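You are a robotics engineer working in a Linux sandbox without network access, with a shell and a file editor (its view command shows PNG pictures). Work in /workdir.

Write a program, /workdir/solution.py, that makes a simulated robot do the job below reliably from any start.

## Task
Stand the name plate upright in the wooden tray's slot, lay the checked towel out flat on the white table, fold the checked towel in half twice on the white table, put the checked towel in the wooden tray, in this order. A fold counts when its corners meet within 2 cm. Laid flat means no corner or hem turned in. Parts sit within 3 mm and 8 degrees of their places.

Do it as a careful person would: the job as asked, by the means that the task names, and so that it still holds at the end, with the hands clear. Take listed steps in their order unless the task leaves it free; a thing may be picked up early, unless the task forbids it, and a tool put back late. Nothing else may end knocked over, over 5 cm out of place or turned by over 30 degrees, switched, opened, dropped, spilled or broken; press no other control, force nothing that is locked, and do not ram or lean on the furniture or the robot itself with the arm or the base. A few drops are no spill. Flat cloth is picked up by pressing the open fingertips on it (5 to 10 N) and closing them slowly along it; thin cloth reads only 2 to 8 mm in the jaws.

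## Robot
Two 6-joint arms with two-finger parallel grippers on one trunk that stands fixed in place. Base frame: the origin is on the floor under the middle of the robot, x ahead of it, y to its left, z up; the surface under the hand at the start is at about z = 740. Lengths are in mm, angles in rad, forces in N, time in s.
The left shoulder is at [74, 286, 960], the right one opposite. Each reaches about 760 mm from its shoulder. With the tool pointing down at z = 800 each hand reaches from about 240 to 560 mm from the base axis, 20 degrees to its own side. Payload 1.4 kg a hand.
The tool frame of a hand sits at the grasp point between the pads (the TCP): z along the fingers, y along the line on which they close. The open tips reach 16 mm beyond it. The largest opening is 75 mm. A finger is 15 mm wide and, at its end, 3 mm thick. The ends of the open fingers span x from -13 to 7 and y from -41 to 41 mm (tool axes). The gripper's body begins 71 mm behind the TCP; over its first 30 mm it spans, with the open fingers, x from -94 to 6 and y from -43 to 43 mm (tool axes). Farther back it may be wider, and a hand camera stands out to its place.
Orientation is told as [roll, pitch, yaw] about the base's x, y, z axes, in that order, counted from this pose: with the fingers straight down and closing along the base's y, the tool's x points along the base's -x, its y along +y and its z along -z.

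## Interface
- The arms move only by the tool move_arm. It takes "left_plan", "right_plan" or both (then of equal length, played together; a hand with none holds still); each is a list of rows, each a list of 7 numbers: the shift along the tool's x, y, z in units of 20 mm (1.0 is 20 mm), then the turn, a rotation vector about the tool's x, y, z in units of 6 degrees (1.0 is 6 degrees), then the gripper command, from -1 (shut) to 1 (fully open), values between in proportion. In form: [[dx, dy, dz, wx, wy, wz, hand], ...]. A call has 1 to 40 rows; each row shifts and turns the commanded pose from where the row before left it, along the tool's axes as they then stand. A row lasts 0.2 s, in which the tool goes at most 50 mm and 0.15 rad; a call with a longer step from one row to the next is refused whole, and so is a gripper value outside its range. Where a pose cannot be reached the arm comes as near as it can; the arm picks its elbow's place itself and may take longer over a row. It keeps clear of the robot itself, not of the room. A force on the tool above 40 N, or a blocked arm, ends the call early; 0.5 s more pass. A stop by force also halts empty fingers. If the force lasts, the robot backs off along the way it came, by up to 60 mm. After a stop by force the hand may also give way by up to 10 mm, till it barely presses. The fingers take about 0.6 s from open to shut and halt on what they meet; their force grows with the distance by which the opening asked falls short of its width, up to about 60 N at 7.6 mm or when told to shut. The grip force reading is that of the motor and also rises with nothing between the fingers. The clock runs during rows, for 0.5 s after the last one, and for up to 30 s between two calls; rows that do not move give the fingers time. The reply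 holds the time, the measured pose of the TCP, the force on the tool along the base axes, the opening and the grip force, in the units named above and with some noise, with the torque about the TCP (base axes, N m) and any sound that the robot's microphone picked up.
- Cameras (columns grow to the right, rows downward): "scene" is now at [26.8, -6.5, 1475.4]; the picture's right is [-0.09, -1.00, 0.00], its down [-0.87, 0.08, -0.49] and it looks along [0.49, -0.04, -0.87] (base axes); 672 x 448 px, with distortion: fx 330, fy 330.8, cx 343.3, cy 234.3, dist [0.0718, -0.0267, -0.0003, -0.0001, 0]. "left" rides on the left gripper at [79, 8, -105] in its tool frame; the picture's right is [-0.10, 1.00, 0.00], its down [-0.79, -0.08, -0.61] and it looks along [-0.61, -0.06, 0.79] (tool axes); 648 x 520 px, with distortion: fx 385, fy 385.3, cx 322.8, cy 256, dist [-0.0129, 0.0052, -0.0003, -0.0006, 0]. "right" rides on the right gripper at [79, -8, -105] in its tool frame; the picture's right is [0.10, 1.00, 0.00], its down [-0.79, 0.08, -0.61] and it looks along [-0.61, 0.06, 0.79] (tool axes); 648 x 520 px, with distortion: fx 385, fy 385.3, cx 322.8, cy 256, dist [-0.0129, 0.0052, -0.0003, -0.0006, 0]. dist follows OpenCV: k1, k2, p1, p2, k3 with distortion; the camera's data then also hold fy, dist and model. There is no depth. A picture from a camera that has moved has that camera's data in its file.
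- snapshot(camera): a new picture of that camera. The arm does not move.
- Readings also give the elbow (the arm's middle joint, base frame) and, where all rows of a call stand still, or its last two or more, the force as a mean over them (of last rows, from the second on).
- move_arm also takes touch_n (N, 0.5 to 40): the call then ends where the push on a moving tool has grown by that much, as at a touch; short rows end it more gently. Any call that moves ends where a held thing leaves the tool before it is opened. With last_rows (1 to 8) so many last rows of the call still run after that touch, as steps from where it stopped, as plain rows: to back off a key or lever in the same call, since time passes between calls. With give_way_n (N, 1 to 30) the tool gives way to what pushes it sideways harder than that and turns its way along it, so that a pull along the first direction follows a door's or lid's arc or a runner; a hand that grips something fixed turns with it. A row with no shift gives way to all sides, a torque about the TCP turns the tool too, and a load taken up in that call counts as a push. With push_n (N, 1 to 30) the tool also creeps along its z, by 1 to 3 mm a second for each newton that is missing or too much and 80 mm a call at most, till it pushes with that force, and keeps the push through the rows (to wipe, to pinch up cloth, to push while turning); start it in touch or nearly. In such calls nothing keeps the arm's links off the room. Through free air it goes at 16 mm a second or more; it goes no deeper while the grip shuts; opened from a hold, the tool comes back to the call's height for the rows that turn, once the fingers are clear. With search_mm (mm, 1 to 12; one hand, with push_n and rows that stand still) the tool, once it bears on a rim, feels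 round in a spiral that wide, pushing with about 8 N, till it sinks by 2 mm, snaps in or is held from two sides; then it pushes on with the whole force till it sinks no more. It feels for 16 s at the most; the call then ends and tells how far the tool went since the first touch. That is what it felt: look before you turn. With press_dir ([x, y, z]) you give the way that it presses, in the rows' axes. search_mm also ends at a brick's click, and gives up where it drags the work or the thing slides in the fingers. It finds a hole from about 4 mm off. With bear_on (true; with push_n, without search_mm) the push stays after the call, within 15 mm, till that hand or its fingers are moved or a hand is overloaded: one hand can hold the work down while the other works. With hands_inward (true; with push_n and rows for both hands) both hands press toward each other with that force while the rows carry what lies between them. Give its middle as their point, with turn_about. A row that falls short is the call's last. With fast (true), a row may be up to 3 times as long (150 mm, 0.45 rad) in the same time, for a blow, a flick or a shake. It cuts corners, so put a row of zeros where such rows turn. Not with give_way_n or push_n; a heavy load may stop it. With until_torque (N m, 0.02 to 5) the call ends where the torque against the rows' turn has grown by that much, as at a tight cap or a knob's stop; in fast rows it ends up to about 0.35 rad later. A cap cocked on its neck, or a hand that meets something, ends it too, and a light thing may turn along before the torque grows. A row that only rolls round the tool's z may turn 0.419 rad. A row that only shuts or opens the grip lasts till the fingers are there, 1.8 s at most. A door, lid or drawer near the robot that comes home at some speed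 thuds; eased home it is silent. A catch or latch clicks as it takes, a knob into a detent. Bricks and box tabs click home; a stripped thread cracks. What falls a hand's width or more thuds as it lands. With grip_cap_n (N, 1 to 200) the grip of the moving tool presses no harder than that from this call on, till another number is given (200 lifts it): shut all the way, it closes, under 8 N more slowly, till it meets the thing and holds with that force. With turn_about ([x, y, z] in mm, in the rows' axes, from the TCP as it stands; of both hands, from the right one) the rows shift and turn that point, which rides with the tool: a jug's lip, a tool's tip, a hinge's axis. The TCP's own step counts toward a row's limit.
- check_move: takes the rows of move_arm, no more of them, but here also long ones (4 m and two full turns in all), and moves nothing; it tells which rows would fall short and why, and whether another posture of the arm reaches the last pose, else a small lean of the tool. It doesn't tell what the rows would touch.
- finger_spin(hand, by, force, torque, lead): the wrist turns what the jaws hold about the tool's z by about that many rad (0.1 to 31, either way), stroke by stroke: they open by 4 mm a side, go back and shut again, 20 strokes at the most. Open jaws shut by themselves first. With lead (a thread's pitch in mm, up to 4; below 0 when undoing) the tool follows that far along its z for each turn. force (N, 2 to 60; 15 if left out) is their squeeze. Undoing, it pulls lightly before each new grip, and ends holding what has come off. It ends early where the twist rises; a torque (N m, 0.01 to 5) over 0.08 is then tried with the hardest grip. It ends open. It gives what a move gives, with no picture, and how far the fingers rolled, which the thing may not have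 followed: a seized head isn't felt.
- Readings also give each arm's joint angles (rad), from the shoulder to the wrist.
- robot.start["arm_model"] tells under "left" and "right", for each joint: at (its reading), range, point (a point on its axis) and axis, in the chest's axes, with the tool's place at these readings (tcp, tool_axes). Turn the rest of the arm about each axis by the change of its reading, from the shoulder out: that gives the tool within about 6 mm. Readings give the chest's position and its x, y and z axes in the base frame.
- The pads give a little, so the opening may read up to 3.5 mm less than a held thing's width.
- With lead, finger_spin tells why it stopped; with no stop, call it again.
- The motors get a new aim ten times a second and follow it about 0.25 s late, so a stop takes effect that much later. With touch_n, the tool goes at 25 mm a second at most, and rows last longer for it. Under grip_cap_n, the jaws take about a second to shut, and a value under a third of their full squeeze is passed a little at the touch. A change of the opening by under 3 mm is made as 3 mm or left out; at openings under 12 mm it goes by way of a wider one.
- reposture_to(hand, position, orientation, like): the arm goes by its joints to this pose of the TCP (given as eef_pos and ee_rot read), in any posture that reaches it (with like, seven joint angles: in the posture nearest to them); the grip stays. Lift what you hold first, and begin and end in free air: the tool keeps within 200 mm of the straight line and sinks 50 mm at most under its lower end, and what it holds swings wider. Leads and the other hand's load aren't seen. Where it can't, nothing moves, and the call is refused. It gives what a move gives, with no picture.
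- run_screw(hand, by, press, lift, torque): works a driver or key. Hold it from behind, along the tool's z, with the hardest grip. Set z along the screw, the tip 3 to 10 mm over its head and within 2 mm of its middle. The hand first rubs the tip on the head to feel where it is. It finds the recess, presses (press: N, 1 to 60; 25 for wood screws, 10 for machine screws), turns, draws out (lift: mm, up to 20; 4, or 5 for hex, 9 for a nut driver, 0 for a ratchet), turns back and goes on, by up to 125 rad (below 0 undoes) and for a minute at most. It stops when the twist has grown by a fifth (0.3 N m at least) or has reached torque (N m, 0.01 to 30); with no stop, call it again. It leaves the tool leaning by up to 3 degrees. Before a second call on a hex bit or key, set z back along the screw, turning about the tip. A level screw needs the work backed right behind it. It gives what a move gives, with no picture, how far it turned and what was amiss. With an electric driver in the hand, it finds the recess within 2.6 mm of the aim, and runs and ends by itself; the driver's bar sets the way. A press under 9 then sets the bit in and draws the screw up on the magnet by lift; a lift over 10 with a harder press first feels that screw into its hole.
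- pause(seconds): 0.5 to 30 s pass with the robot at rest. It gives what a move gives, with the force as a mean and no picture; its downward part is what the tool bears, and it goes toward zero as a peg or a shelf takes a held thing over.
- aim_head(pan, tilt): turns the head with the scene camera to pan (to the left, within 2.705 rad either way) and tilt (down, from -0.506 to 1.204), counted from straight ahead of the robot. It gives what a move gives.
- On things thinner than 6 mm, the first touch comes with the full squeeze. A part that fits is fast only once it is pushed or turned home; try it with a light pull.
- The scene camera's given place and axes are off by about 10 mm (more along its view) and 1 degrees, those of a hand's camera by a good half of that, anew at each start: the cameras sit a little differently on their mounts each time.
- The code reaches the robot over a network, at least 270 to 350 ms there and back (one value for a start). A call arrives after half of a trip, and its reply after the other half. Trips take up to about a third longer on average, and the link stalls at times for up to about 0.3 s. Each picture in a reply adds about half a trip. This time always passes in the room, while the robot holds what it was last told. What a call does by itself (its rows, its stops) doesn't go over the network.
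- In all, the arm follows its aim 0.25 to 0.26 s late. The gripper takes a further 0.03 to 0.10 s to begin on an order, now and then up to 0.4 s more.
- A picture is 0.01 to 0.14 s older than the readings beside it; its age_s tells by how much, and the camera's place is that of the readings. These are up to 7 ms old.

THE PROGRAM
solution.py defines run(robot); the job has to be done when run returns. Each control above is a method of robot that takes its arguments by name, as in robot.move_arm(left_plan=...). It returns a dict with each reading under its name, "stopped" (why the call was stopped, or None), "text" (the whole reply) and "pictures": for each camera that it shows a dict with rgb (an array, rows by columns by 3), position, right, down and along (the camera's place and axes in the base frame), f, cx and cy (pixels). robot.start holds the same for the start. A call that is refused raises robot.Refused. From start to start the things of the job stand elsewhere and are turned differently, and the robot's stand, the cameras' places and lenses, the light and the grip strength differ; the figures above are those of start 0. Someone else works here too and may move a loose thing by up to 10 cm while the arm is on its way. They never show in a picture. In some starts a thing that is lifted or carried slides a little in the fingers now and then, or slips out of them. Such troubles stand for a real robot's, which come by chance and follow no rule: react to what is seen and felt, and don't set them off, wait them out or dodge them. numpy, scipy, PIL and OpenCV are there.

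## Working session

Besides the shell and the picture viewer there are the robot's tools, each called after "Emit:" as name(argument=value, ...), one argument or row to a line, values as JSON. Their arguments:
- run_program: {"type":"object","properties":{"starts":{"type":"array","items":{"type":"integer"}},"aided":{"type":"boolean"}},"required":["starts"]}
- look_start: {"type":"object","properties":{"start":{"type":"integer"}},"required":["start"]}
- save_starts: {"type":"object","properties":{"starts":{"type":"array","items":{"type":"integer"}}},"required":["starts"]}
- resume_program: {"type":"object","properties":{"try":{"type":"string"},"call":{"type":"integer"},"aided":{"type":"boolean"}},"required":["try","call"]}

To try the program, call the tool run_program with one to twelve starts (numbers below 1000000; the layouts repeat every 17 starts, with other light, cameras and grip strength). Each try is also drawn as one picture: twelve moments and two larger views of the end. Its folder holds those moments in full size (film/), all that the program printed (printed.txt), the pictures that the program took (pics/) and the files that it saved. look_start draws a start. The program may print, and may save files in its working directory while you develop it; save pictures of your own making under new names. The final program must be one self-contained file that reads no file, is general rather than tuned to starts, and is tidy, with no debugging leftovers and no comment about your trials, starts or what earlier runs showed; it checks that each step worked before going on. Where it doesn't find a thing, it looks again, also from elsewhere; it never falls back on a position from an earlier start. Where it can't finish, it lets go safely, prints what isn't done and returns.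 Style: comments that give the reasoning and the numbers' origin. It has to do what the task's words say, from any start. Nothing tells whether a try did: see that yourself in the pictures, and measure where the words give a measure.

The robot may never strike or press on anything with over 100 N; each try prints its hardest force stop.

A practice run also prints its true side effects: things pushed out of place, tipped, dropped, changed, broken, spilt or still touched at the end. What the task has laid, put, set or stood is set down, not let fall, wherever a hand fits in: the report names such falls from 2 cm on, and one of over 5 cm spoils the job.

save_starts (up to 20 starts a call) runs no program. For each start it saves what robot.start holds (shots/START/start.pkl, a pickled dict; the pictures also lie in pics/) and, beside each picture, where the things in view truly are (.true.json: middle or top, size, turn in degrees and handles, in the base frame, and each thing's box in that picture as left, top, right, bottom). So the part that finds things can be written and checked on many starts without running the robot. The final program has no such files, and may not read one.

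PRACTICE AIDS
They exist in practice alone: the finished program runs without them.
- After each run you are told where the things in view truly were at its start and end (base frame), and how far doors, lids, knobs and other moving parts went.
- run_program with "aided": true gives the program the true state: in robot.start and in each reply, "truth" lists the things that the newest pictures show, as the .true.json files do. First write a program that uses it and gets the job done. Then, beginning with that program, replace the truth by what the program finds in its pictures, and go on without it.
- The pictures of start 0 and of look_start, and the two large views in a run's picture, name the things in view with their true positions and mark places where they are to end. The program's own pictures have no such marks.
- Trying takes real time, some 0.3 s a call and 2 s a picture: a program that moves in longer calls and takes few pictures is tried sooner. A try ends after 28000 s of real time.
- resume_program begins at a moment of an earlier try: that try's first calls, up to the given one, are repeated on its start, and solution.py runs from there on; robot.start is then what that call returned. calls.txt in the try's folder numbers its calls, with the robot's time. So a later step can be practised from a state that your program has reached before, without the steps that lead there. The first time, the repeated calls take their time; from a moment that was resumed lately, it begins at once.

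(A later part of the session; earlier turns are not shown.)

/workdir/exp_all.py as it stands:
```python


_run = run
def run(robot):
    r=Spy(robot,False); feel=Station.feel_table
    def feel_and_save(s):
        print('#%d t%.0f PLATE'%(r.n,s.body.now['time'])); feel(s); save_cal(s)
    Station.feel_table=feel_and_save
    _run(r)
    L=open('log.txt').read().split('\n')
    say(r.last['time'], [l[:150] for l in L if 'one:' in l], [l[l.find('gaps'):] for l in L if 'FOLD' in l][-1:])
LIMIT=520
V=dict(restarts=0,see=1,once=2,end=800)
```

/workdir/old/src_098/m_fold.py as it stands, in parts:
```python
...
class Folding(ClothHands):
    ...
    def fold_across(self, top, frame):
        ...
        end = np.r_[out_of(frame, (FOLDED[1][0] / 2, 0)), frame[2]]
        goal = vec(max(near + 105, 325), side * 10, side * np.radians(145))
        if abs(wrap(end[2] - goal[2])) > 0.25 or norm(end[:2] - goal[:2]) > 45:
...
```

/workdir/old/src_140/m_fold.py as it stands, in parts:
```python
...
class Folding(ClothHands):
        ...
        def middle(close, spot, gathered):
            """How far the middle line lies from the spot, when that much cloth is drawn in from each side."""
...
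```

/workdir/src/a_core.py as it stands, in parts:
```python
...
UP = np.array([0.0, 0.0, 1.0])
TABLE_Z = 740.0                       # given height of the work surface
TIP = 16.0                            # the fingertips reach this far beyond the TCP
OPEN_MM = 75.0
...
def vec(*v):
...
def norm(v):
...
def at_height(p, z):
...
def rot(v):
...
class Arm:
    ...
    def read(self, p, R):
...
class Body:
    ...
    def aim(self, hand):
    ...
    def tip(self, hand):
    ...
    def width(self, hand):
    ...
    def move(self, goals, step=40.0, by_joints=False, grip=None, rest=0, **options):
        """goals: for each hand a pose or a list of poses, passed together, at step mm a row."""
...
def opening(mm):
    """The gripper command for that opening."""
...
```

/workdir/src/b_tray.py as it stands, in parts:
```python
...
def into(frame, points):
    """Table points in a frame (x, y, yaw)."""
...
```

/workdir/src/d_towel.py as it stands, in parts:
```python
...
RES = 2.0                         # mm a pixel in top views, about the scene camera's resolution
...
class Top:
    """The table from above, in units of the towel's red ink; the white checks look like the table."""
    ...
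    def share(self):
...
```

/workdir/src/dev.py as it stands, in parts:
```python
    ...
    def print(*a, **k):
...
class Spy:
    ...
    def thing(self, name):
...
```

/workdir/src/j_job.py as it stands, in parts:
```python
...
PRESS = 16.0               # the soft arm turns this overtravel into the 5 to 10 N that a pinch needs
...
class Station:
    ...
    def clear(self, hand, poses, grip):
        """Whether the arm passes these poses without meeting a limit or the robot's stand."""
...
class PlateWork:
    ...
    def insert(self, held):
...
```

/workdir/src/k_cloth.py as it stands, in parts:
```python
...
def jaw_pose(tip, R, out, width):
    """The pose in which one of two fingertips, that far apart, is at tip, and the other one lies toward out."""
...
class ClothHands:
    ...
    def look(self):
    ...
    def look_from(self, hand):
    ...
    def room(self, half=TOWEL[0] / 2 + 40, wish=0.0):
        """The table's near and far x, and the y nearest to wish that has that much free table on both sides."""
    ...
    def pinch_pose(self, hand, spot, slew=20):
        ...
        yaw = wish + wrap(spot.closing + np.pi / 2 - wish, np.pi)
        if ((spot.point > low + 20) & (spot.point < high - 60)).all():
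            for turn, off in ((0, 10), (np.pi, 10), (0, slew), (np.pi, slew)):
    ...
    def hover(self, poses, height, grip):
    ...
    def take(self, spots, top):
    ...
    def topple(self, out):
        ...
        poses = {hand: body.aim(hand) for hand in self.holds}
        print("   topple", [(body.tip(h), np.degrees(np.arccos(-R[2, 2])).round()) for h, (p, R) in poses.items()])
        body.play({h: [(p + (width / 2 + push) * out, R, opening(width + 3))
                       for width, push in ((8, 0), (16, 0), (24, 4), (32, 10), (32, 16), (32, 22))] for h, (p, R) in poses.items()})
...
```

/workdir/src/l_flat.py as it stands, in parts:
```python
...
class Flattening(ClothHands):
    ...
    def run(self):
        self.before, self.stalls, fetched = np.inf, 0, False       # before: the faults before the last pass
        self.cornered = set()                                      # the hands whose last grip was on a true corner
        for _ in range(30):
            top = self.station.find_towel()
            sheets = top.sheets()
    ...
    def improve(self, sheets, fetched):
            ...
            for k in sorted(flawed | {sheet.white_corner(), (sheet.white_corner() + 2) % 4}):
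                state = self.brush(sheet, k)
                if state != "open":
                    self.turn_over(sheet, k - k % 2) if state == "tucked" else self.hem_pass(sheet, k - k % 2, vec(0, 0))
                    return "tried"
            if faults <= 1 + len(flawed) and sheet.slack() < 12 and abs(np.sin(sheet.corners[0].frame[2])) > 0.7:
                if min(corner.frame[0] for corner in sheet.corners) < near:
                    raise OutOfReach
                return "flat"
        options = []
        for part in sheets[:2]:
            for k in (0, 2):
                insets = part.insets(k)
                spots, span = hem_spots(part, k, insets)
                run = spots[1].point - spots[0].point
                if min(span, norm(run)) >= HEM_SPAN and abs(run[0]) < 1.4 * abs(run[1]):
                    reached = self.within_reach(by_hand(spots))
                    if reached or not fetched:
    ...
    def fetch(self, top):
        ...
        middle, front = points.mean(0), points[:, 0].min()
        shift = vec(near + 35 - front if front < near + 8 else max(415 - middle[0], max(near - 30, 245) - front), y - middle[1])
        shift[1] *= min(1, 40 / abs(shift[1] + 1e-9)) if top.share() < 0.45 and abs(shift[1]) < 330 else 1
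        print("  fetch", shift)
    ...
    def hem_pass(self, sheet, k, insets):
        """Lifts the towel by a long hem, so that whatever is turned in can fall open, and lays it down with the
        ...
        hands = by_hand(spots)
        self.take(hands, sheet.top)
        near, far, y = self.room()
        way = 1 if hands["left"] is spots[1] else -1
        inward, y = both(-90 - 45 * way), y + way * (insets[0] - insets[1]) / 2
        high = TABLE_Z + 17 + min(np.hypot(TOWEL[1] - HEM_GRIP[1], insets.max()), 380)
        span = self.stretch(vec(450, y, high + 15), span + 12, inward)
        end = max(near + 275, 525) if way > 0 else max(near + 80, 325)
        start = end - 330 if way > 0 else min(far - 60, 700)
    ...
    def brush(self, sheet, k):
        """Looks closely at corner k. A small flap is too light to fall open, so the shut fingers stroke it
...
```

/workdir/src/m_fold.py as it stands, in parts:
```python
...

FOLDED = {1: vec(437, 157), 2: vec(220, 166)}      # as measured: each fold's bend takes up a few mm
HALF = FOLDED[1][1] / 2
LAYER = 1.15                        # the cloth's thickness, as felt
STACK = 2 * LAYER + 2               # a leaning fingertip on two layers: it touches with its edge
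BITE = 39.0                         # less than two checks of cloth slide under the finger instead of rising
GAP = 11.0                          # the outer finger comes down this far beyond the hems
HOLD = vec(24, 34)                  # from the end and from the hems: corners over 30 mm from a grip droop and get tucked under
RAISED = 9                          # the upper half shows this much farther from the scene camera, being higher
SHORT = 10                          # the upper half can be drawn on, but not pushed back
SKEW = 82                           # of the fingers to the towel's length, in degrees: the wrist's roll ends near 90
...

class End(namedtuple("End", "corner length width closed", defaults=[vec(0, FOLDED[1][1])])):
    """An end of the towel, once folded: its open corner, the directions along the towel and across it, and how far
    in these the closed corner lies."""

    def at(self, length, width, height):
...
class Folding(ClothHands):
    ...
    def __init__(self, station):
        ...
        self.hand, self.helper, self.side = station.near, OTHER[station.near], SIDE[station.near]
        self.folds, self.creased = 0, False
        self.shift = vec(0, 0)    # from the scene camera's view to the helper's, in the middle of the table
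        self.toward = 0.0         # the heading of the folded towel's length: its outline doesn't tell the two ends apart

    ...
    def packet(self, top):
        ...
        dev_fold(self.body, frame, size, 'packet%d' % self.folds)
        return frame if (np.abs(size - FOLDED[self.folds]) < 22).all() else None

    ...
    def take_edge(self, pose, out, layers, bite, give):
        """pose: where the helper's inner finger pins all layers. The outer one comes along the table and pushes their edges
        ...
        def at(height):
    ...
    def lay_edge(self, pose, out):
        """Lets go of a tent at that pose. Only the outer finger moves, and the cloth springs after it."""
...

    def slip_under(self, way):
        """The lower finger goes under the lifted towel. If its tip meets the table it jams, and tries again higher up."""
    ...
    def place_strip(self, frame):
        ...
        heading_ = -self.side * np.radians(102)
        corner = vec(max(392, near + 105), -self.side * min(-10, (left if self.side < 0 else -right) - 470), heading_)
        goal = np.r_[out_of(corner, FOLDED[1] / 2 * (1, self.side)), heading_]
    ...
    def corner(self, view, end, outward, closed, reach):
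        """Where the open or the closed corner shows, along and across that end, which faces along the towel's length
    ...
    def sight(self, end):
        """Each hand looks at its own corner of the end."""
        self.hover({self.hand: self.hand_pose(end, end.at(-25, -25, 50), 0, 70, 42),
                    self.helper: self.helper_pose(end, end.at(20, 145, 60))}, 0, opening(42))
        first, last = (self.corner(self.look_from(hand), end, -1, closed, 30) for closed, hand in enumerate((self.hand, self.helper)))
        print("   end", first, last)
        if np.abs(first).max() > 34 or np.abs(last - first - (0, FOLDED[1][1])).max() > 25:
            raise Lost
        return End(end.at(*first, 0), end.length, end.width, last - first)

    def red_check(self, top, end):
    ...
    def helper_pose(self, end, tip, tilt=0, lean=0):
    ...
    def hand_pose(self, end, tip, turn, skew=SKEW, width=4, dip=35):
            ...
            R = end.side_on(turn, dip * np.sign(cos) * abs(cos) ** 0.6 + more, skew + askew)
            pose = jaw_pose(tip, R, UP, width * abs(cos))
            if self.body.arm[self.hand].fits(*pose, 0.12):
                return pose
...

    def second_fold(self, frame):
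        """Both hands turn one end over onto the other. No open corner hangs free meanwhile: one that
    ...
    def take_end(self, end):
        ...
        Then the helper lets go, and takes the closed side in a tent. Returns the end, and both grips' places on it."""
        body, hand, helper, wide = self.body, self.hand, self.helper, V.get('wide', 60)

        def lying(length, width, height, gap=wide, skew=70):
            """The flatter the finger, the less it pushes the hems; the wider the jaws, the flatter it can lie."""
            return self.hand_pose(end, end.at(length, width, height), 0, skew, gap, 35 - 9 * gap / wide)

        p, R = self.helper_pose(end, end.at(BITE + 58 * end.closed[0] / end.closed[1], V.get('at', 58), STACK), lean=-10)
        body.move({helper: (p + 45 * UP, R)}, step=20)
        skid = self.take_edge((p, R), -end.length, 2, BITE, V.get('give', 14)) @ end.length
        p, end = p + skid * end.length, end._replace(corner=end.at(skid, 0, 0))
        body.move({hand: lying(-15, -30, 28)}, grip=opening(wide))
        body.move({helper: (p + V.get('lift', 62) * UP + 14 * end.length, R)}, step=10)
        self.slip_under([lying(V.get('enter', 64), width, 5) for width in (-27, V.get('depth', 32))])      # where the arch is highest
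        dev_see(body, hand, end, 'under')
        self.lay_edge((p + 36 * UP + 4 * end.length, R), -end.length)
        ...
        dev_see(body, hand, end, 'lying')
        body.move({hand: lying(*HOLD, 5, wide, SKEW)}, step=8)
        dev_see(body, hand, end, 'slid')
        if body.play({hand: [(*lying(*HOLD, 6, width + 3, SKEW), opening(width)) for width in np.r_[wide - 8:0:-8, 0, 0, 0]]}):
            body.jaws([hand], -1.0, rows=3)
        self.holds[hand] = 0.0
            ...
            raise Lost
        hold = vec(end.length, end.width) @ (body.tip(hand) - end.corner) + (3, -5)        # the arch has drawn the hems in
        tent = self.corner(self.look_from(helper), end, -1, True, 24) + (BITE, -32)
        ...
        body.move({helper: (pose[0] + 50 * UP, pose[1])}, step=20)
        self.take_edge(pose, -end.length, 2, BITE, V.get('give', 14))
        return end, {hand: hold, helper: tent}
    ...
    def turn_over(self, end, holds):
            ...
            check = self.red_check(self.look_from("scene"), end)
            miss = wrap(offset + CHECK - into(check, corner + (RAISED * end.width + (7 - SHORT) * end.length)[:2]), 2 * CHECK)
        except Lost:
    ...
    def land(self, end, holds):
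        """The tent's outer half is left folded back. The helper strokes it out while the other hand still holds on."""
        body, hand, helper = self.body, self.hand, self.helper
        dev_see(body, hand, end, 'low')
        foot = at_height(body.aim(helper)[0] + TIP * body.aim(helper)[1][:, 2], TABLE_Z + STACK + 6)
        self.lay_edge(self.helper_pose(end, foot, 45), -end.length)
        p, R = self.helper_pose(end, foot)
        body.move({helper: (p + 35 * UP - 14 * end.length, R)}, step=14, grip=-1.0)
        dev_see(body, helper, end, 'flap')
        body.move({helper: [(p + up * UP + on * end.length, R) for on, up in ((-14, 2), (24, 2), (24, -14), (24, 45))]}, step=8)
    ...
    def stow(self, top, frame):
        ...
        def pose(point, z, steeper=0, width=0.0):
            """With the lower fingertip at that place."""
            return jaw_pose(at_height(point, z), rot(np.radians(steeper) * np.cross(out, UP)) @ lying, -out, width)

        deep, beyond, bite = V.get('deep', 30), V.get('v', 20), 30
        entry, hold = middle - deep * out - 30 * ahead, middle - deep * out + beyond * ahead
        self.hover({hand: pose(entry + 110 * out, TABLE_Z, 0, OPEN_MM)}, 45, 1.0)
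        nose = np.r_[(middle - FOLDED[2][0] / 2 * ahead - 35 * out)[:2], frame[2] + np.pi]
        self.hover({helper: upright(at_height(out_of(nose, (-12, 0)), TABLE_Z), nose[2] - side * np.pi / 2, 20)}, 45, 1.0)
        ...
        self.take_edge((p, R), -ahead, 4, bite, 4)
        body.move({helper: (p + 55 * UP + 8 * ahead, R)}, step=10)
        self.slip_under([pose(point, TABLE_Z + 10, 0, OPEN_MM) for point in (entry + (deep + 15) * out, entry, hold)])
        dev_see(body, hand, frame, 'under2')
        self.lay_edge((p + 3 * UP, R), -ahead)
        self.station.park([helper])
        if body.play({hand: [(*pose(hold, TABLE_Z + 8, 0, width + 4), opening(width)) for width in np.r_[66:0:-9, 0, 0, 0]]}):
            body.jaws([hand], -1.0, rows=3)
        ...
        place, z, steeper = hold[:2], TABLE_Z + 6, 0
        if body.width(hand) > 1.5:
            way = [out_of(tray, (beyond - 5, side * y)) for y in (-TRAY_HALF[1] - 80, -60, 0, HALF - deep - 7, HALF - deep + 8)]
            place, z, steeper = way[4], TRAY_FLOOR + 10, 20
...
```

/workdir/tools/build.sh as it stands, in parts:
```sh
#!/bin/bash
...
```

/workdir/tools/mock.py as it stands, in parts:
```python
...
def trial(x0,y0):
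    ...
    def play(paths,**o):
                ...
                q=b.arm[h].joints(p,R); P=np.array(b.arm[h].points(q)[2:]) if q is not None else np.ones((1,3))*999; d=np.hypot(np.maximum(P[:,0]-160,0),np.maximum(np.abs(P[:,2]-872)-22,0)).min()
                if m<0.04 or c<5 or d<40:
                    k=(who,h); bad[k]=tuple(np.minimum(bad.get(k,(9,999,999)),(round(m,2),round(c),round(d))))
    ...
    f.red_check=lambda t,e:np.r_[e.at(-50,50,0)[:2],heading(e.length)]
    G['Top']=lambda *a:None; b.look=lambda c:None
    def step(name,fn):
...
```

```bash
cd /workdir && python - <<'EOF'
import re
def sub(path, pairs):
    s=open(path).read()
    for a,b in pairs:
        assert s.count(a)==1, (path, s.count(a), a)
        s=s.replace(a,b)
    open(path,'w').write(s)

sub('src/m_fold.py', [
('FOLDED = {1: vec(437, 157), 2: vec(220, 166)}      # as measured: each fold\'s bend takes up a few mm\n',
 'FOLDED = {1: vec(437, 157), 2: vec(218, 164)}      # as measured: each fold\'s bend takes up a few mm\n'),
('HOLD = vec(24, 34) ', 'HOLD = vec(24, 31) '),
('''class End(namedtuple("End", "corner length width closed", defaults=[vec(0, FOLDED[1][1])])):
    """An end of the towel, once folded: its open corner, the directions along the towel and across it, and how far
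    in these the closed corner lies."""
''','''class End(namedtuple("End", "corner length width")):
    """An end of the towel, once folded: its open corner, and the directions along the towel and across it."""
'''),
('''        self.toward = 0.0  ''','''        self.offset = np.zeros(3)  # from the helper's view to that of the other hand, as it lies side on
        self.toward = 0.0  '''),
('''        return frame if (np.abs(size - FOLDED[self.folds]) < 22).all() else None''',
 '''        return frame if (np.abs(size - FOLDED[self.folds]) < 20).all() else None'''),
('''    def slip_under(self, way):''','''    def feel(self, p, R):
        """Side on, the hand lies up to 10 mm higher or lower than reckoned. So it bears on the bare table with its lower
        finger, at the pose that would put that finger's inner face there. Returns how much higher it has to aim."""
        self.body.move({self.hand: [(p + 15 * UP, R), (p - PRESS * UP, R)]}, step=9, rest=2)
        return (self.body.pose(self.hand)[0] - p)[2] - FINGER

    def slip_under(self, way):'''),
('''RAISED = 9                          # the upper half shows this much farther from the scene camera, being higher
''','''RAISED = vec(11, 9)                 # along and across: the upper half shows this far off, being higher and not yet stretched out
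FINGER = 2.7                        # its thickness, as it lies slanting
'''),
('''        """Each hand looks at its own corner of the end."""
        self.hover({self.hand: self.hand_pose(end, end.at(-25, -25, 50), 0, 70, 42),
                    self.helper: self.helper_pose(end, end.at(20, 145, 60))}, 0, opening(42))
        first, last = (self.corner(self.look_from(hand), end, -1, closed, 30) for closed, hand in enumerate((self.hand, self.helper)))
        print("   end", first, last)
        if np.abs(first).max() > 34 or np.abs(last - first - (0, FOLDED[1][1])).max() > 25:
            raise Lost
        return End(end.at(*first, 0), end.length, end.width, last - first)
''','''        """Each hand finds the open corner with its own camera. The one that lies side on sees it at a grazing
        angle, where its height matters, so it looks with a fingertip on the table."""
        body, hand, helper = self.body, self.hand, self.helper
        self.hover({helper: self.helper_pose(end, end.at(20, 40, 70))}, 0, opening(42))
        seen = self.corner(self.look_from(helper), end, -1, False, 30)
        end, self.offset = end._replace(corner=end.at(*seen, 0)), np.zeros(3)
        beside = self.lying(end, -25, -28, 0)
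        self.hover({hand: beside, helper: self.helper_pose(end, end.at(BITE, 58, STACK), lean=-10)}, 45, opening(ENTRY_MM))
        height, view = self.feel(*beside), body.look(hand)
        view.p = view.p - height * UP
        body.move({hand: (beside[0] + (height + 28) * UP, beside[1])}, step=15)
        self.offset = end.at(*self.corner(Top(view, self.station.table, self.station.tray), end, -1, False, 30), height) - end.at(0, 0, 0)
        print("   end", seen, vec(end.length, end.width, UP) @ self.offset)
        if np.abs(seen).max() > 34 or norm(self.offset) > 30:
            raise Lost
        return end
'''),
('''            pose = jaw_pose(tip, R, UP, width * abs(cos))
''','''            pose = jaw_pose(tip + self.offset * (1, 1, max(cos, 0)), R, UP, width * abs(cos))
'''),
('''    def second_fold(self, frame):''','''    def lying(self, end, length, width, height, gap=ENTRY_MM, skew=70):
        """The same before the turn. The flatter the finger, the less it pushes the hems; the wider the jaws, the flatter it can lie."""
        return self.hand_pose(end, end.at(length, width, height), 0, skew, gap, 35 - 9 * gap / ENTRY_MM)

    def second_fold(self, frame):'''),
('''SHORT = 10  ''','''ENTRY_MM = 66.0                     # jaws that take in the lifted end, top and bottom
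SHORT = 10  '''),
('''        body, hand, helper, wide = self.body, self.hand, self.helper, V.get('wide', 60)

        def lying(length, width, height, gap=wide, skew=70):
            """The flatter the finger, the less it pushes the hems; the wider the jaws, the flatter it can lie."""
            return self.hand_pose(end, end.at(length, width, height), 0, skew, gap, 35 - 9 * gap / wide)

        p, R = self.helper_pose(end, end.at(BITE + 58 * end.closed[0] / end.closed[1], V.get('at', 58), STACK), lean=-10)
        body.move({helper: (p + 45 * UP, R)}, step=20)
        skid = self.take_edge((p, R), -end.length, 2, BITE, V.get('give', 14)) @ end.length
        p, end = p + skid * end.length, end._replace(corner=end.at(skid, 0, 0))
        body.move({hand: lying(-15, -30, 28)}, grip=opening(wide))
        body.move({helper: (p + V.get('lift', 62) * UP + 14 * end.length, R)}, step=10)
        self.slip_under([lying(V.get('enter', 64), width, 5) for width in (-27, V.get('depth', 32))])      # where the arch is highest
''','''        body, hand, helper = self.body, self.hand, self.helper
        p, R = self.helper_pose(end, end.at(BITE, 58, STACK), lean=-10)
        skid = self.take_edge((p, R), -end.length, 2, BITE, 14) @ end.length
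        p, end = p + skid * end.length, end._replace(corner=end.at(skid, 0, 0))
        body.move({helper: (p + 62 * UP + 14 * end.length, R)}, step=10)
        self.slip_under([self.lying(end, 70, width, height) for width, height in ((-30, 16), (-24, 6), (38, 6))])    # the arch's top
'''),
('''        body.move({hand: lying(*HOLD, 5, wide, SKEW)}, step=8)
''','''        body.move({hand: self.lying(end, *HOLD, 6, ENTRY_MM, SKEW)}, step=8)       # going outward, it irons the lower layer
'''),
('''        if body.play({hand: [(*lying(*HOLD, 6, width + 3, SKEW), opening(width)) for width in np.r_[wide - 8:0:-8, 0, 0, 0]]}):
''','''        if body.play({hand: [(*self.lying(end, *HOLD, 7, width + 3, SKEW), opening(width)) for width in np.r_[ENTRY_MM - 8:0:-8, 0, 0, 0]]}):
'''),
('''(body.tip(hand) - end.corner) + (3, -5)        # the arch''','''(body.tip(hand) - self.offset - end.corner) + (3, -2)     # the arch'''),
('''        self.take_edge(pose, -end.length, 2, BITE, V.get('give', 14))''','''        self.take_edge(pose, -end.length, 2, BITE, 14)'''),
('''into(check, corner + (RAISED * end.width + (7 - SHORT) * end.length)[:2])''','''into(check, end.at(*RAISED - (SHORT, 0), 0) - shift)'''),
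('''            return jaw_pose(at_height(point, z), rot(np.radians(steeper) * np.cross(out, UP)) @ lying, -out, width)

        deep, beyond, bite = V.get('deep', 30), V.get('v', 20), 30
        entry, hold = middle - deep * out - 30 * ahead, middle - deep * out + beyond * ahead
        self.hover({hand: pose(entry + 110 * out, TABLE_Z, 0, OPEN_MM)}, 45, 1.0)
''','''            return jaw_pose(at_height(point, z + height), rot(np.radians(steeper) * np.cross(out, UP)) @ lying, -out, width)

        deep, beyond, bite, height = 30, 20, 30, 0.0
        entry, hold = middle - deep * out - 16 * ahead, middle - deep * out + beyond * ahead
        self.hover({hand: pose(entry + (deep + 30) * out, TABLE_Z, 0, OPEN_MM)}, 45, 1.0)
        height = self.feel(*pose(entry + (deep + 30) * out, TABLE_Z, 0, OPEN_MM))
        print("   felt", height)
        body.move({hand: [pose(entry + (deep + back) * out, TABLE_Z + z, 0, OPEN_MM) for back, z in ((30, 20), (80, 45))]}, step=20)
'''),
('''        body.move({helper: (p + 55 * UP + 8 * ahead, R)}, step=10)
        self.slip_under([pose(point, TABLE_Z + 10, 0, OPEN_MM) for point in (entry + (deep + 15) * out, entry, hold)])
''','''        body.move({helper: (p + 85 * UP + 22 * ahead, R)}, step=10)
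        self.slip_under([pose(point, TABLE_Z + 7, 0, OPEN_MM) for point in (entry + (deep + 22) * out, entry, hold)])
'''),
('''        self.lay_edge((p + 3 * UP, R), -ahead)
''','''        self.lay_edge((p + 3 * UP + 4 * ahead, R), -ahead)
'''),
('''        if body.play({hand: [(*pose(hold, TABLE_Z + 8, 0, width + 4)''','''        if body.play({hand: [(*pose(hold, TABLE_Z + 7, 0, width + 4)'''),
('''        if body.width(hand) > 1.5:
''','''        self.misses += 1
        if body.width(hand) > (2.45 if self.misses < 3 else 1.5):      # four layers read 2.9 mm or more, two up to 2.2
'''),
('''        self.folds, self.creased = 0, False
''','''        self.folds, self.creased, self.misses = 0, False, 0
'''),
])
sub('src/k_cloth.py', [('(spot.point > low + 20)','(spot.point > low + 10)')])
sub('src/l_flat.py', [
('max(near + 80, 325)','max(near + 105, 325)'),
('''        self.cornered = set()                                      # the hands whose last grip was on a true corner
''','''        self.cornered = set()                                      # the hands whose last grip was on a true corner
        self.brushed = set()                                       # the corners that were brushed open since the last pass
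'''),
('''                state = self.brush(sheet, k)
                if state != "open":
                    self.turn_over(sheet, k - k % 2) if state == "tucked" else self.hem_pass(sheet, k - k % 2, vec(0, 0))
                    return "tried"
''','''                try:
                    state = self.brush(sheet, k)
                except OutOfReach:
                    if k in flawed or not fetched:
                        raise
                    continue
                if state == "open":
                    continue
                if state == "tucked":
                    self.turn_over(sheet, k - k % 2)
                elif k in self.brushed:         # it has sprung back
                    self.hem_pass(sheet, k - k % 2, vec(0, 0))
                else:
                    self.brushed.add(k)
                return "tried"
'''),
('''        shift = vec(near + 35 - front if front < near + 8 else max(415 - middle[0], max(near - 30, 245) - front), y - middle[1])
''','''        if top.share() > 0.8:           # spread out, it has all its corners within reach only there
            shift = vec(max(near + 32, 255) - front, y - middle[1])
        else:
            shift = vec(near + 35 - front if front < near + 8 else max(415 - middle[0], max(near - 30, 245) - front), y - middle[1])
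'''),
('''        self.take(hands, sheet.top)
        near, far, y = self.room()
''','''        self.take(hands, sheet.top)
        self.brushed.clear()
        near, far, y = self.room()
'''),
])
sub('src/k_cloth.py', [('''        print("   topple", [(body.tip(h), np.degrees(np.arccos(-R[2, 2])).round()) for h, (p, R) in poses.items()])
''','')])
EOF
grep -n "closed" src/m_fold.py; tools/build.sh exp_all.py && python tools/mock.py 1; cat tmp/eF.py; ls tmp/cal*
```

```text
214:    def corner(self, view, end, outward, closed, reach):
215:        """Where the open or the closed corner shows, along and across that end, which faces along the towel's length
217:        width, side = FOLDED[1][1] * closed, self.side * (1 if closed else -1)
295:        Then the helper lets go, and takes the closed side in a tent. Returns the end, and both grips' places on it."""
383:        """Turns the closed side toward the tray, with room for a hand between the two and for the other hand's
393:        """The helper lifts the second fold a little. The other hand slips a finger under the closed side, takes it by its
185 -308 [402.   58.5   0. ] {('second00', 'AttributeError', 'second_fold:2237 sight:2185'): 0, ('park:1022', 'right'): (0.23, -6.0, 49.0), ('second17-20', 'AttributeError', 'second_fold:2237 sight:2185'): 0, ('second1720', 'AttributeError', 'second_fold:2237 sight:2185'): 0, ('feel:2104', 'right'): (0.08, 11.0, 25.0), ('second-1720', 'AttributeError', 'second_fold:2237 sight:2185'): 0, ('second-17-20', 'AttributeError', 'second_fold:2237 sight:2185'): 0, ('stow:2381', 'right'): (0.78, 5.0, 163.0), ('stow:2391', 'right'): (0.74, -14.0, 261.0), ('stow:2393', 'right'): (0.92, 2.0, 270.0)}
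285 -308 [435.   58.5   0. ] {('second00', 'AttributeError', 'second_fold:2237 sight:2185'): 0, ('park:1022', 'right'): (0.23, -6.0, 49.0), ('second17-20', 'AttributeError', 'second_fold:2237 sight:2185'): 0, ('second1720', 'AttributeError', 'second_fold:2237 sight:2185'): 0, ('feel:2104', 'right'): (0.08, 11.0, 25.0), ('second-1720', 'AttributeError', 'second_fold:2237 sight:2185'): 0, ('second-17-20', 'AttributeError', 'second_fold:2237 sight:2185'): 0, ('stow:2381', 'right'): (0.88, 5.0, 195.0), ('stow:2391', 'right'): (0.24, -14.0, 352.0), ('stow:2393', 'right'): (0.26, 2.0, 361.0)}
135 -308 [402.   58.5   0. ] {('second00', 'AttributeError', 'second_fold:2237 sight:2185'): 0, ('park:1022', 'right'): (0.23, -6.0, 49.0), ('second17-20', 'AttributeError', 'second_fold:2237 sight:2185'): 0, ('second1720', 'AttributeError', 'second_fold:2237 sight:2185'): 0, ('feel:2104', 'right'): (0.08, 11.0, 25.0), ('second-1720', 'AttributeError', 'second_fold:2237 sight:2185'): 0, ('second-17-20', 'AttributeError', 'second_fold:2237 sight:2185'): 0, ('stow:2381', 'right'): (0.78, 5.0, 163.0), ('stow:2391', 'right'): (0.72, -14.0, 217.0), ('stow:2393', 'right'): (0.9, 2.0, 224.0)}
185 -158 [402.   58.5   0. ] {('feel:2104', 'right'): (0.1, -2.0, 21.0), ('second00', 'AttributeError', 'second_fold:2237 sight:2185'): 0, ('second17-20', 'AttributeError', 'second_fold:2237 sight:2185'): 0, ('park:1022', 'right'): (0.25, -30.0, 45.0), ('second1720', 'AttributeError', 'second_fold:2237 sight:2185'): 0, ('second-1720', 'AttributeError', 'second_fold:2237 sight:2185'): 0, ('second-17-20', 'AttributeError', 'second_fold:2237 sight:2185'): 0, ('stow:2381', 'right'): (0.78, 5.0, 163.0), ('stow:2391', 'right'): (0.89, -14.0, 239.0), ('stow:2393', 'right'): (1.03, 2.0, 254.0)}
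285 -158 [435.   58.5   0. ] {('second00', 'AttributeError', 'second_fold:2237 sight:2185'): 0, ('park:1022', 'right'): (0.21, -59.0, 49.0), ('second17-20', 'AttributeError', 'second_fold:2237 sight:2185'): 0, ('second1720', 'AttributeError', 'second_fold:2237 sight:2185'): 0, ('feel:2104', 'right'): (0.08, 11.0, 25.0), ('second-1720', 'AttributeError', 'second_fold:2237 sight:2185'): 0, ('sight:2183', 'right'): (0.57, 3.0, 158.0), ('second-17-20', 'AttributeError', 'second_fold:2237 sight:2185'): 0, ('stow:2381', 'right'): (0.88, 5.0, 195.0), ('stow:2391', 'right'): (0.86, -14.0, 336.0), ('stow:2393', 'right'): (0.86, 2.0, 348.0)}
235 -358 [402.   58.5   0. ] {('second00', 'AttributeError', 'second_fold:2237 sight:2185'): 0, ('second17-20', 'AttributeError', 'second_fold:2237 sight:2185'): 0, ('second1720', 'AttributeError', 'second_fold:2237 sight:2185'): 0, ('park:1022', 'right'): (0.25, 0.0, 74.0), ('feel:2104', 'right'): (0.1, 16.0, 27.0), ('second-1720', 'AttributeError', 'second_fold:2237 sight:2185'): 0, ('second-17-20', 'AttributeError', 'second_fold:2237 sight:2185'): 0, ('stow:2381', 'right'): (0.78, 5.0, 163.0), ('stow:2391', 'right'): (0.36, -14.0, 313.0), ('stow:2393', 'right'): (0.37, 2.0, 319.0)}
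135 -158 [402.   58.5   0. ] {('feel:2104', 'right'): (0.18, -2.0, 15.0), ('second00', 'AttributeError', 'second_fold:2237 sight:2185'): 0, ('second17-20', 'AttributeError', 'second_fold:2237 sight:2185'): 0, ('park:1022', 'right'): (0.29, -19.0, 40.0), ('second1720', 'AttributeError', 'second_fold:2237 sight:2185'): 0, ('second-1720', 'AttributeError', 'second_fold:2237 sight:2185'): 0, ('second-17-20', 'AttributeError', 'second_fold:2237 sight:2185'): 0, ('stow:2381', 'right'): (0.78, 5.0, 163.0), ('stow:2391', 'right'): (0.72, -14.0, 191.0), ('stow:2393', 'right'): (0.87, 2.0, 208.0)}
def run(robot):
    r,s=resumed(robot,CAL); f=Folding(s); b=s.body
    f.shift=vec(*V.get("shift",(0,0))); f.folds,f.toward,f.creased=V.get('folds',0),rad(V.get('toward',90)),V.get('creased',False)
    if V.get('stop'):
        def halt(*a): raise Trouble('halt')
        setattr(f,V['stop'],halt)
    try: f.run()
    except Exception as e: blame(e); say('not done', repr(e))
    say(V,''.join(l for l in open('log.txt') if 'offset' not in l and 'level' not in l and 'nick' not in l).replace('  ',' ')[-6000:])
tmp/cal.pkl
tmp/cal.py
tmp/cal0.py
tmp/cal11.py
tmp/cal16.py
tmp/cal2.py
tmp/cal3.py
tmp/cal4.py
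tmp/cal52_4.py
tmp/cal57_5.py
tmp/cal6.py
```

```bash
cd /workdir && python - <<'EOF'
s=open('tools/mock.py').read()
s=s.replace("b.look=lambda c:None","b.look=lambda c:type('V',(),dict(p=np.zeros(3)))()\n    f.feel=lambda p,R:(b.move({'right':[(p+15*UP,R),(p,R)]}),0)[1]")
s=s.replace("if m<0.04 or c<5 or d<40:","if (m<0.04 or c<5 or d<40) and not who.startswith('stow'):")
open('tools/mock.py','w').write(s)
EOF
python tools/mock.py; python tools/mock.py 1; grep -n "" solution.py | sed -n '2255,2275p' | cut -c1-150
```

```text
185 -308 [402.   58.5   0. ] {}
285 -308 [435.   58.5   0. ] {}
135 -308 [402.   58.5   0. ] {}
185 -158 [402.   58.5   0. ] {}
285 -158 [435.   58.5   0. ] {}
235 -358 [402.   58.5   0. ] {('slip_under:2110', 'right'): (0.27, 39.0, 40.0)}
135 -158 [402.   58.5   0. ] {}
185 -308 [402.   58.5   0. ] {('<lambda>:36', 'right'): (0.15, 27.0, 25.0), ('sight:2186', 'right'): (0.21, 41.0, 29.0), ('slip_under:2110', 'right'): (0.19, 29.0, 19.0), ('slip_off:1638', 'right'): (0.21, 53.0, 38.0)}
285 -308 [435.   58.5   0. ] {('<lambda>:36', 'right'): (0.15, 27.0, 25.0), ('sight:2186', 'right'): (0.21, 41.0, 29.0), ('slip_under:2110', 'right'): (0.19, 29.0, 19.0), ('slip_off:1638', 'right'): (0.21, 53.0, 38.0)}
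135 -308 [402.   58.5   0. ] {('<lambda>:36', 'right'): (0.15, 27.0, 25.0), ('sight:2186', 'right'): (0.21, 41.0, 29.0), ('slip_under:2110', 'right'): (0.19, 29.0, 19.0), ('slip_off:1638', 'right'): (0.21, 53.0, 38.0)}
185 -158 [402.   58.5   0. ] {('<lambda>:36', 'right'): (0.17, 27.0, 21.0), ('sight:2186', 'right'): (0.24, 41.0, 26.0), ('slip_under:2110', 'right'): (0.19, 29.0, 19.0), ('slip_off:1638', 'right'): (0.21, 53.0, 38.0)}
285 -158 [435.   58.5   0. ] {('<lambda>:36', 'right'): (0.15, 27.0, 25.0), ('sight:2186', 'right'): (0.21, 41.0, 29.0), ('slip_under:2110', 'right'): (0.19, 29.0, 19.0), ('slip_off:1638', 'right'): (0.21, 53.0, 38.0), ('sight:2183', 'right'): (0.57, 3.0, 158.0)}
235 -358 [402.   58.5   0. ] {('slip_under:2110', 'right'): (0.16, 29.0, 17.0), ('<lambda>:36', 'right'): (0.18, 32.0, 29.0), ('sight:2186', 'right'): (0.25, 46.0, 37.0), ('slip_off:1638', 'right'): (0.56, 53.0, 38.0)}
135 -158 [402.   58.5   0. ] {('<lambda>:36', 'right'): (0.18, 27.0, 16.0), ('sight:2186', 'right'): (0.18, 41.0, 24.0), ('slip_under:2110', 'right'): (0.18, 29.0, 19.0), ('slip_off:1638', 'right'): (0.21, 53.0, 38.0)}
2255:        body.move({helper: self.helper_pose(end, end.at(20, 145, 60))}, step=20, grip=opening(42))
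2256:        dev_see(body, hand, end, 'lying')
2257:        body.move({hand: self.lying(end, *HOLD, 6, ENTRY_MM, SKEW)}, step=8)       # going outward, it irons the lower layer
2258:        dev_see(body, hand, end, 'slid')
2259:        if body.play({hand: [(*self.lying(end, *HOLD, 7, width + 3, SKEW), opening(width)) for width in np.r_[ENTRY_MM - 8:0:-8, 0, 0, 0]]}):
2260:            body.jaws([hand], -1.0, rows=3)
2261:        self.holds[hand] = 0.0
2262:        dev_see(body, hand, end, 'faces')
2263:        if body.width(hand) < 0.5:
2264:            raise Lost
2265:        hold = vec(end.length, end.width) @ (body.tip(hand) - self.offset - end.corner) + (3, -2)     # the arch has drawn the hems in
2266:        tent = self.corner(self.look_from(helper), end, -1, True, 24) + (BITE, -32)
2267:        print("   hold", hold, tent)
2268:        pose = self.helper_pose(end, end.at(*tent, STACK))
2269:        body.move({helper: (pose[0] + 50 * UP, pose[1])}, step=20)
2270:        self.take_edge(pose, -end.length, 2, BITE, 14)
2271:        return end, {hand: hold, helper: tent}
2272:
2273:    def carry_end(self, end, holds, way, step):
2274:        """way: how far along the towel the open corner's hold is, its height, by how much it is turned, and the helper's tilt."""
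2275:        body, goals, (hold, tent) = self.body, {self.hand: [], self.helper: []}, holds.values()
```

```bash
cd /workdir && grep -h "STOPPED" runs/147_start{3,16,8}/log.txt | cut -c1-200; sed -i 's/corner = vec(max(392, near + 105)/corner = vec(max(402, near + 105)/' src/m_fold.py && tools/build.sh exp_all.py && python tools/mock.py 1; for s in 1 3 6 8 9 12 14 15 16; do grep -h "packet1" runs/147_start$s/log.txt | tail -1 | cut -c1-70; done
```

```text
#40 STOPPED stopped in row 1 (right hand): the held thing left the tool; the commanded pose is now the measured  [array([0., 1., 0.]), array([-3.,  1.,  0.])]
#219 STOPPED stopped in row 16 (right hand): the force on the tool passed its limit at 40 N (the readings are fro [array([ 2., -0.,  0.]), array([1., 0., 0.])]
#208 STOPPED stopped in row 15 (right hand): the force on the tool passed its limit at 40 N (the readings are fro [array([ 2., -1., -0.]), array([ 0., -0., -0.])]
#209 STOPPED stopped in row 11 (right hand): the force on the tool passed its limit at 40 N (the readings are fro [array([1., 1., 0.]), array([-0.,  0., -0.])]
185 -308 [402.   58.5   0. ] {('<lambda>:36', 'right'): (0.17, 27.0, 33.0), ('sight:2186', 'right'): (0.24, 41.0, 36.0), ('slip_under:2110', 'right'): (0.21, 29.0, 27.0)}
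285 -308 [435.   58.5   0. ] {('<lambda>:36', 'right'): (0.17, 27.0, 33.0), ('sight:2186', 'right'): (0.24, 41.0, 36.0), ('slip_under:2110', 'right'): (0.21, 29.0, 27.0)}
135 -308 [402.   58.5   0. ] {('<lambda>:36', 'right'): (0.17, 27.0, 33.0), ('sight:2186', 'right'): (0.24, 41.0, 36.0), ('slip_under:2110', 'right'): (0.21, 29.0, 27.0)}
185 -158 [402.   58.5   0. ] {('<lambda>:36', 'right'): (0.13, 23.0, 17.0), ('sight:2186', 'right'): (0.19, 37.0, 18.0), ('slip_under:2110', 'right'): (0.21, 29.0, 26.0)}
285 -158 [435.   58.5   0. ] {('<lambda>:36', 'right'): (0.17, 27.0, 33.0), ('sight:2186', 'right'): (0.24, 41.0, 36.0), ('slip_under:2110', 'right'): (0.21, 29.0, 27.0)}
235 -358 [402.   58.5   0. ] {('<lambda>:36', 'right'): (0.21, 32.0, 37.0), ('slip_under:2110', 'right'): (0.23, 29.0, 24.0)}
135 -158 [402.   58.5   0. ] {('<lambda>:36', 'right'): (0.2, 27.0, 24.0), ('sight:2186', 'right'): (0.2, 41.0, 29.0), ('slip_under:2110', 'right'): (0.2, 29.0, 27.0)}
#195 t422 FOLD [428. 208.] 102.0 [434. 164.] packet1 true -214,68,0 -2
#206 t438 FOLD [429. 210.] 103.0 [435. 165.] packet1 true -215,71,0 -2
#234 t528 FOLD [428. 209.] 102.0 [436. 165.] packet1 true -218,79,2 -2
#194 t426 FOLD [429. 190.] 103.0 [431. 163.] packet1 true -224,82,0 -2
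#193 t419 FOLD [428. 213.] 103.0 [435. 165.] packet1 true -216,75,0 -2
#197 t434 FOLD [429. 208.] 103.0 [437. 163.] packet1 true -217,75,1 -2
#197 t426 FOLD [428. 209.] 103.0 [437. 165.] packet1 true -211,72,0 -2
#195 t432 FOLD [428. 210.] 103.0 [433. 164.] packet1 true -216,73,0 -2
#196 t412 FOLD [427. 212.] 104.0 [435. 167.] packet1 true -212,68,1 -2
```

```bash
cd /workdir && sed -i 's/corner = vec(max(402, near + 105)/corner = vec(max(398, near + 105)/' src/m_fold.py && tools/f.sh 57_5 "see=1,restarts=0,once=1,folds=1,toward=103,creased=True,shift=(-4,-2)"
```

```text
(no output)
```

Emit:
resume_program(
  try="142_start5",
  call=172,
  aided=true,
)

```text
start 5: the program ran to its end; ended at 408 s after 8 calls; force stops 0; side effects: none; picture: runs/148_start5/film.png
truly, at the start (base frame, mm): name plate middle [238.0, -357.0, 768.0], turned -58.0 degrees; checked towel middle [447.0, 238.0, 759.0], its own corners [[408.0, 245.0, 741.0], [339.0, 164.0, 770.0], [445.0, 144.0, 741.0], [608.0, 287.0, 741.0]], 30% lying open; white table top [480.0, -55.0, 740.0], turned -90.0 degrees; linen tray top [470.0, -420.0, 746.0], turned -90.0 degrees; wooden tray middle [461.0, -420.0, 755.0], turned -90.0 degrees
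truly, at the end (base frame, mm): name plate middle [238.0, -357.0, 768.0], turned -58.0 degrees; checked towel middle [419.0, 207.0, 742.0], its own corners [[399.0, -22.0, 741.0], [392.0, -21.0, 742.0], [295.0, 403.0, 744.0], [299.0, 398.0, 741.0]], 52% lying open; white table top [480.0, -55.0, 740.0], turned -90.0 degrees; wooden tray middle [461.0, -420.0, 755.0], turned -90.0 degrees
not done Trouble('the towel is not folded twice')
{'see': 1, 'restarts': 0, 'once': 1, 'folds': 1, 'toward': 103, 'creased': True, 'shift': (-4, -2), 'lost': 1} #2 t393 FOLD [428. 212.] 103.0 [435. 165.] packet1 true -221,80,0 -218,86,1 216,86,3 210,83,0 z [0, 3, 1, 13] 13 gaps [7, 7, 431, 434, 437, 429]
Lost second_fold:2237 sight:2187 corner:2172 
Trouble run:2031 the towel is not folded twice
```

```bash
cd /workdir && ls runs/148_start5/ runs/148_start5/pics; cat runs/148_start5/calls.txt | tail -9 | cut -c1-200; cat tools/pk.py | head -30; python tools/pk.py tmp/a.png 3 0.8 runs/148_start5/s*.pkl
```

```text
runs/148_start5/:
cal.pkl
calls.txt
film
film.png
log.txt
pics
printed.txt
s002_scene.pkl
s004_left.pkl
s007_right.pkl
solution.py

runs/148_start5/pics:
211_scene.json
211_scene.png
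213_scene.json
213_scene.png
215_left.json
215_left.png
218_right.json
218_right.png
172 391.3 s snapshot
173 392.8 s pause
174 393.1 s snapshot
175 398.3 s move_arm
176 398.6 s snapshot
177 403.5 s move_arm
178 406.4 s move_arm
179 406.7 s snapshot
180 408.3 s move_arm
import sys,pickle,glob,cv2,numpy as np
sys.path.insert(0,'/workdir/tools')
from mont import mont
def load(f):
    r=pickle.load(open(f,'rb')); r['pic']['rgb']=cv2.imdecode(np.frombuffer(r['png'],np.uint8),1)[:,:,::-1].copy(); return r
def thing(r,name):
    for t in r['truth'] or []:
        if t['name']==name: return t
if __name__=='__main__':
    out,cols,scale=sys.argv[1],int(sys.argv[2]),float(sys.argv[3]); fs=sys.argv[4:]
    cv2.imwrite(out,mont([load(f)['pic']['rgb'][:,:,::-1].copy() for f in fs],cols,scale,[f[5:][-34:-4] for f in fs]))
```

View /workdir/tmp/a.png

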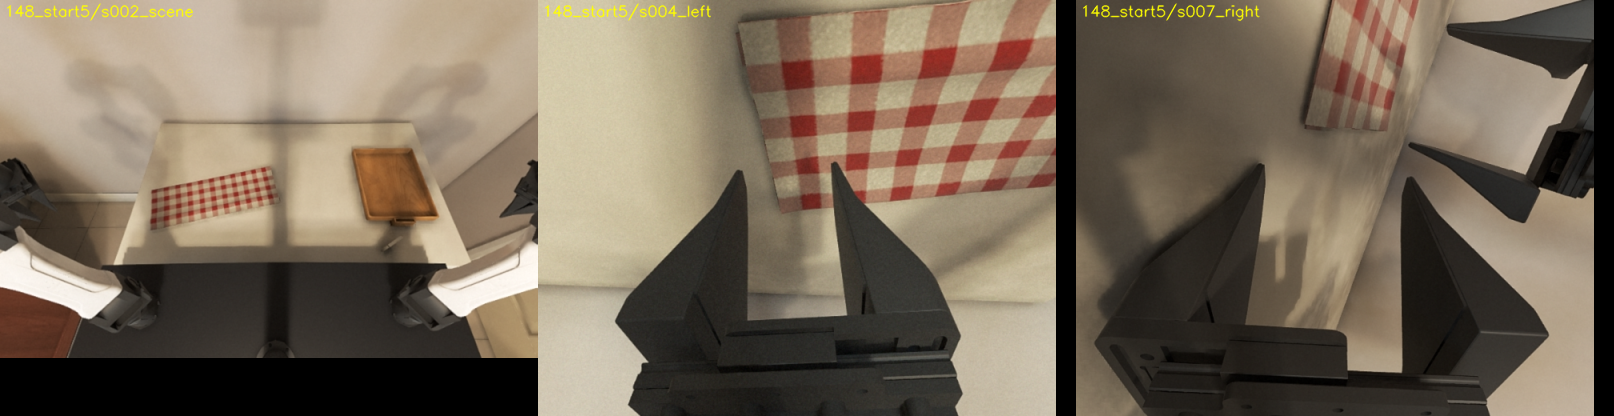

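```bash
cd /workdir && cat tools/off.py; cat runs/148_start5/log.txt
```

```text
"""offline helpers: the program's namespace and a Body without a robot"""
import sys,glob,pickle,types; sys.path.insert(0,'/workdir/tools')
from pk import load,thing
from mont import mont
src=''.join(open(f).read() for f in sorted(glob.glob('/workdir/src/[a-z]_*.py')))
exec(compile(src,'sol','exec'),globals())
np.set_printoptions(precision=1,suppress=True,linewidth=220)
def body(i=0):
    return Body(types.SimpleNamespace(start=pickle.load(open(f'/workdir/shots/{i%17}/start.pkl','rb'))))
def views(b,pat):
    rs=[load(f) for f in sorted(glob.glob(pat))]
    vs=[b.correct(View(r['pic'],r['cam'])) for r in rs]
    for v,r in zip(vs,rs):
        v.rec=r
        if v.camera in HANDS: v.opening=r['state'].get(v.camera+'_grip_width',75)
    return vs
def dots(v,uv,col=(0,255,0),im=None,r=1):
    im=v.rgb[:,:,::-1].copy() if im is None else im
    for p in np.reshape(uv,(-1,2)): cv2.circle(im,(int(p[0]*8),int(p[1]*8)),r*8,col,-1,cv2.LINE_AA,3)
    return im
def calibrated(i,run='024'):
    cal=pickle.load(open('/workdir/tmp/cal.pkl','rb')); b=body(i); t,b.mount,e=cal[i]
    for h in HANDS: b.arm[h].error=e[h]
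    vs=views(b,f'/workdir/runs/{run}_start{i}/s*.pkl')
    for h in HANDS: b.fingers[h]=find_fingers([v for v in vs[:9] if v.camera==h])[1]
    return b,[b.correct(v) for v in vs],t
def plane(v,o,a,c,ha,hc,res):
    A,C=np.meshgrid(np.arange(-ha,ha+1e-6,res),np.arange(-hc,hc+1e-6,res))
    uv=v.project(o+A[...,None]*a+C[...,None]*c).astype(np.float32)
    return cv2.remap(v.rgb[:,:,::-1].copy(),uv[...,0],uv[...,1],cv2.INTER_CUBIC)
def tried(run,i):
    b=body(i); d=f'/workdir/runs/{run}_start{i}'; t,b.mount,e,*rest=pickle.load(open(d+'/cal.pkl','rb')); b.table=rest[0] if rest else None
    for h in HANDS: b.arm[h].error=e[h]
    vs=views(b,d+'/s*.pkl')
    return b,dict(zip([int(f.split('/s')[-1][:3]) for f in sorted(glob.glob(d+'/s*.pkl'))],vs)),t
#2 t393 FOLD [428. 212.] 103.0 [435. 165.] packet1 true -221,80,0 -218,86,1 216,86,3 210,83,0 z [0, 3, 1, 13] 13 gaps [7, 7, 431, 434, 437, 429]
Lost second_fold:2237 sight:2187 corner:2172 
Trouble run:2031 the towel is not folded twice
```

```bash
cd /workdir && cat > tmp/q.py <<'EOF'
import sys; sys.path.insert(0,'/workdir/tools')
from off import *
b,vs,t=tried('148',5)
v=vs[7]; st=v.rec['state']; b.now=st
print(b.pose('right'), b.tip('right'), st['right_wrist_force'], st['right_moment'])
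p,R=b.pose('right'); low=p+TIP*R[:,2]-33*R[:,1]*np.sign(R[2,1]); print('lower tip',low)
print(thing(v.rec,'checked towel')['own_corners'])
ims=[]
for dz in (0,low[2]-742.7):
    v.p=v.p-dz*UP
    top=Top(v,b.table,t)
    i0=((vec(330,-100)-top.low)/RES).astype(int)
    sl=np.s_[i0[0]:i0[0]+120,i0[1]:i0[1]+120]
    ims+= [cv2.resize(np.dstack([np.clip(top.ink[sl]*120,0,255),top.cloth[sl]*100.,top.seen[sl]*60.]).astype(np.uint8),None,fx=4,fy=4,interpolation=0)]
    print(top.cloth.sum())
cv2.imwrite('tmp/a.png',np.hstack(ims))
EOF
python tmp/q.py
```

```text
(array([375.9, -48.5, 775.9]), array([[-0.5,  0.4,  0.8],
       [ 0.8,  0.2,  0.5],
       [ 0. ,  0.9, -0.4]])) [387.9 -40.7 768.9] [-2.9, -2.4, 6.3] [0.0, 0.01, 0.03]
lower tip [375.7 -48.5 739.3]
[[399.0, -22.0, 741.0], [392.0, -21.0, 742.0], [295.0, 403.0, 744.0], [299.0, 398.0, 741.0]]
0
0
```

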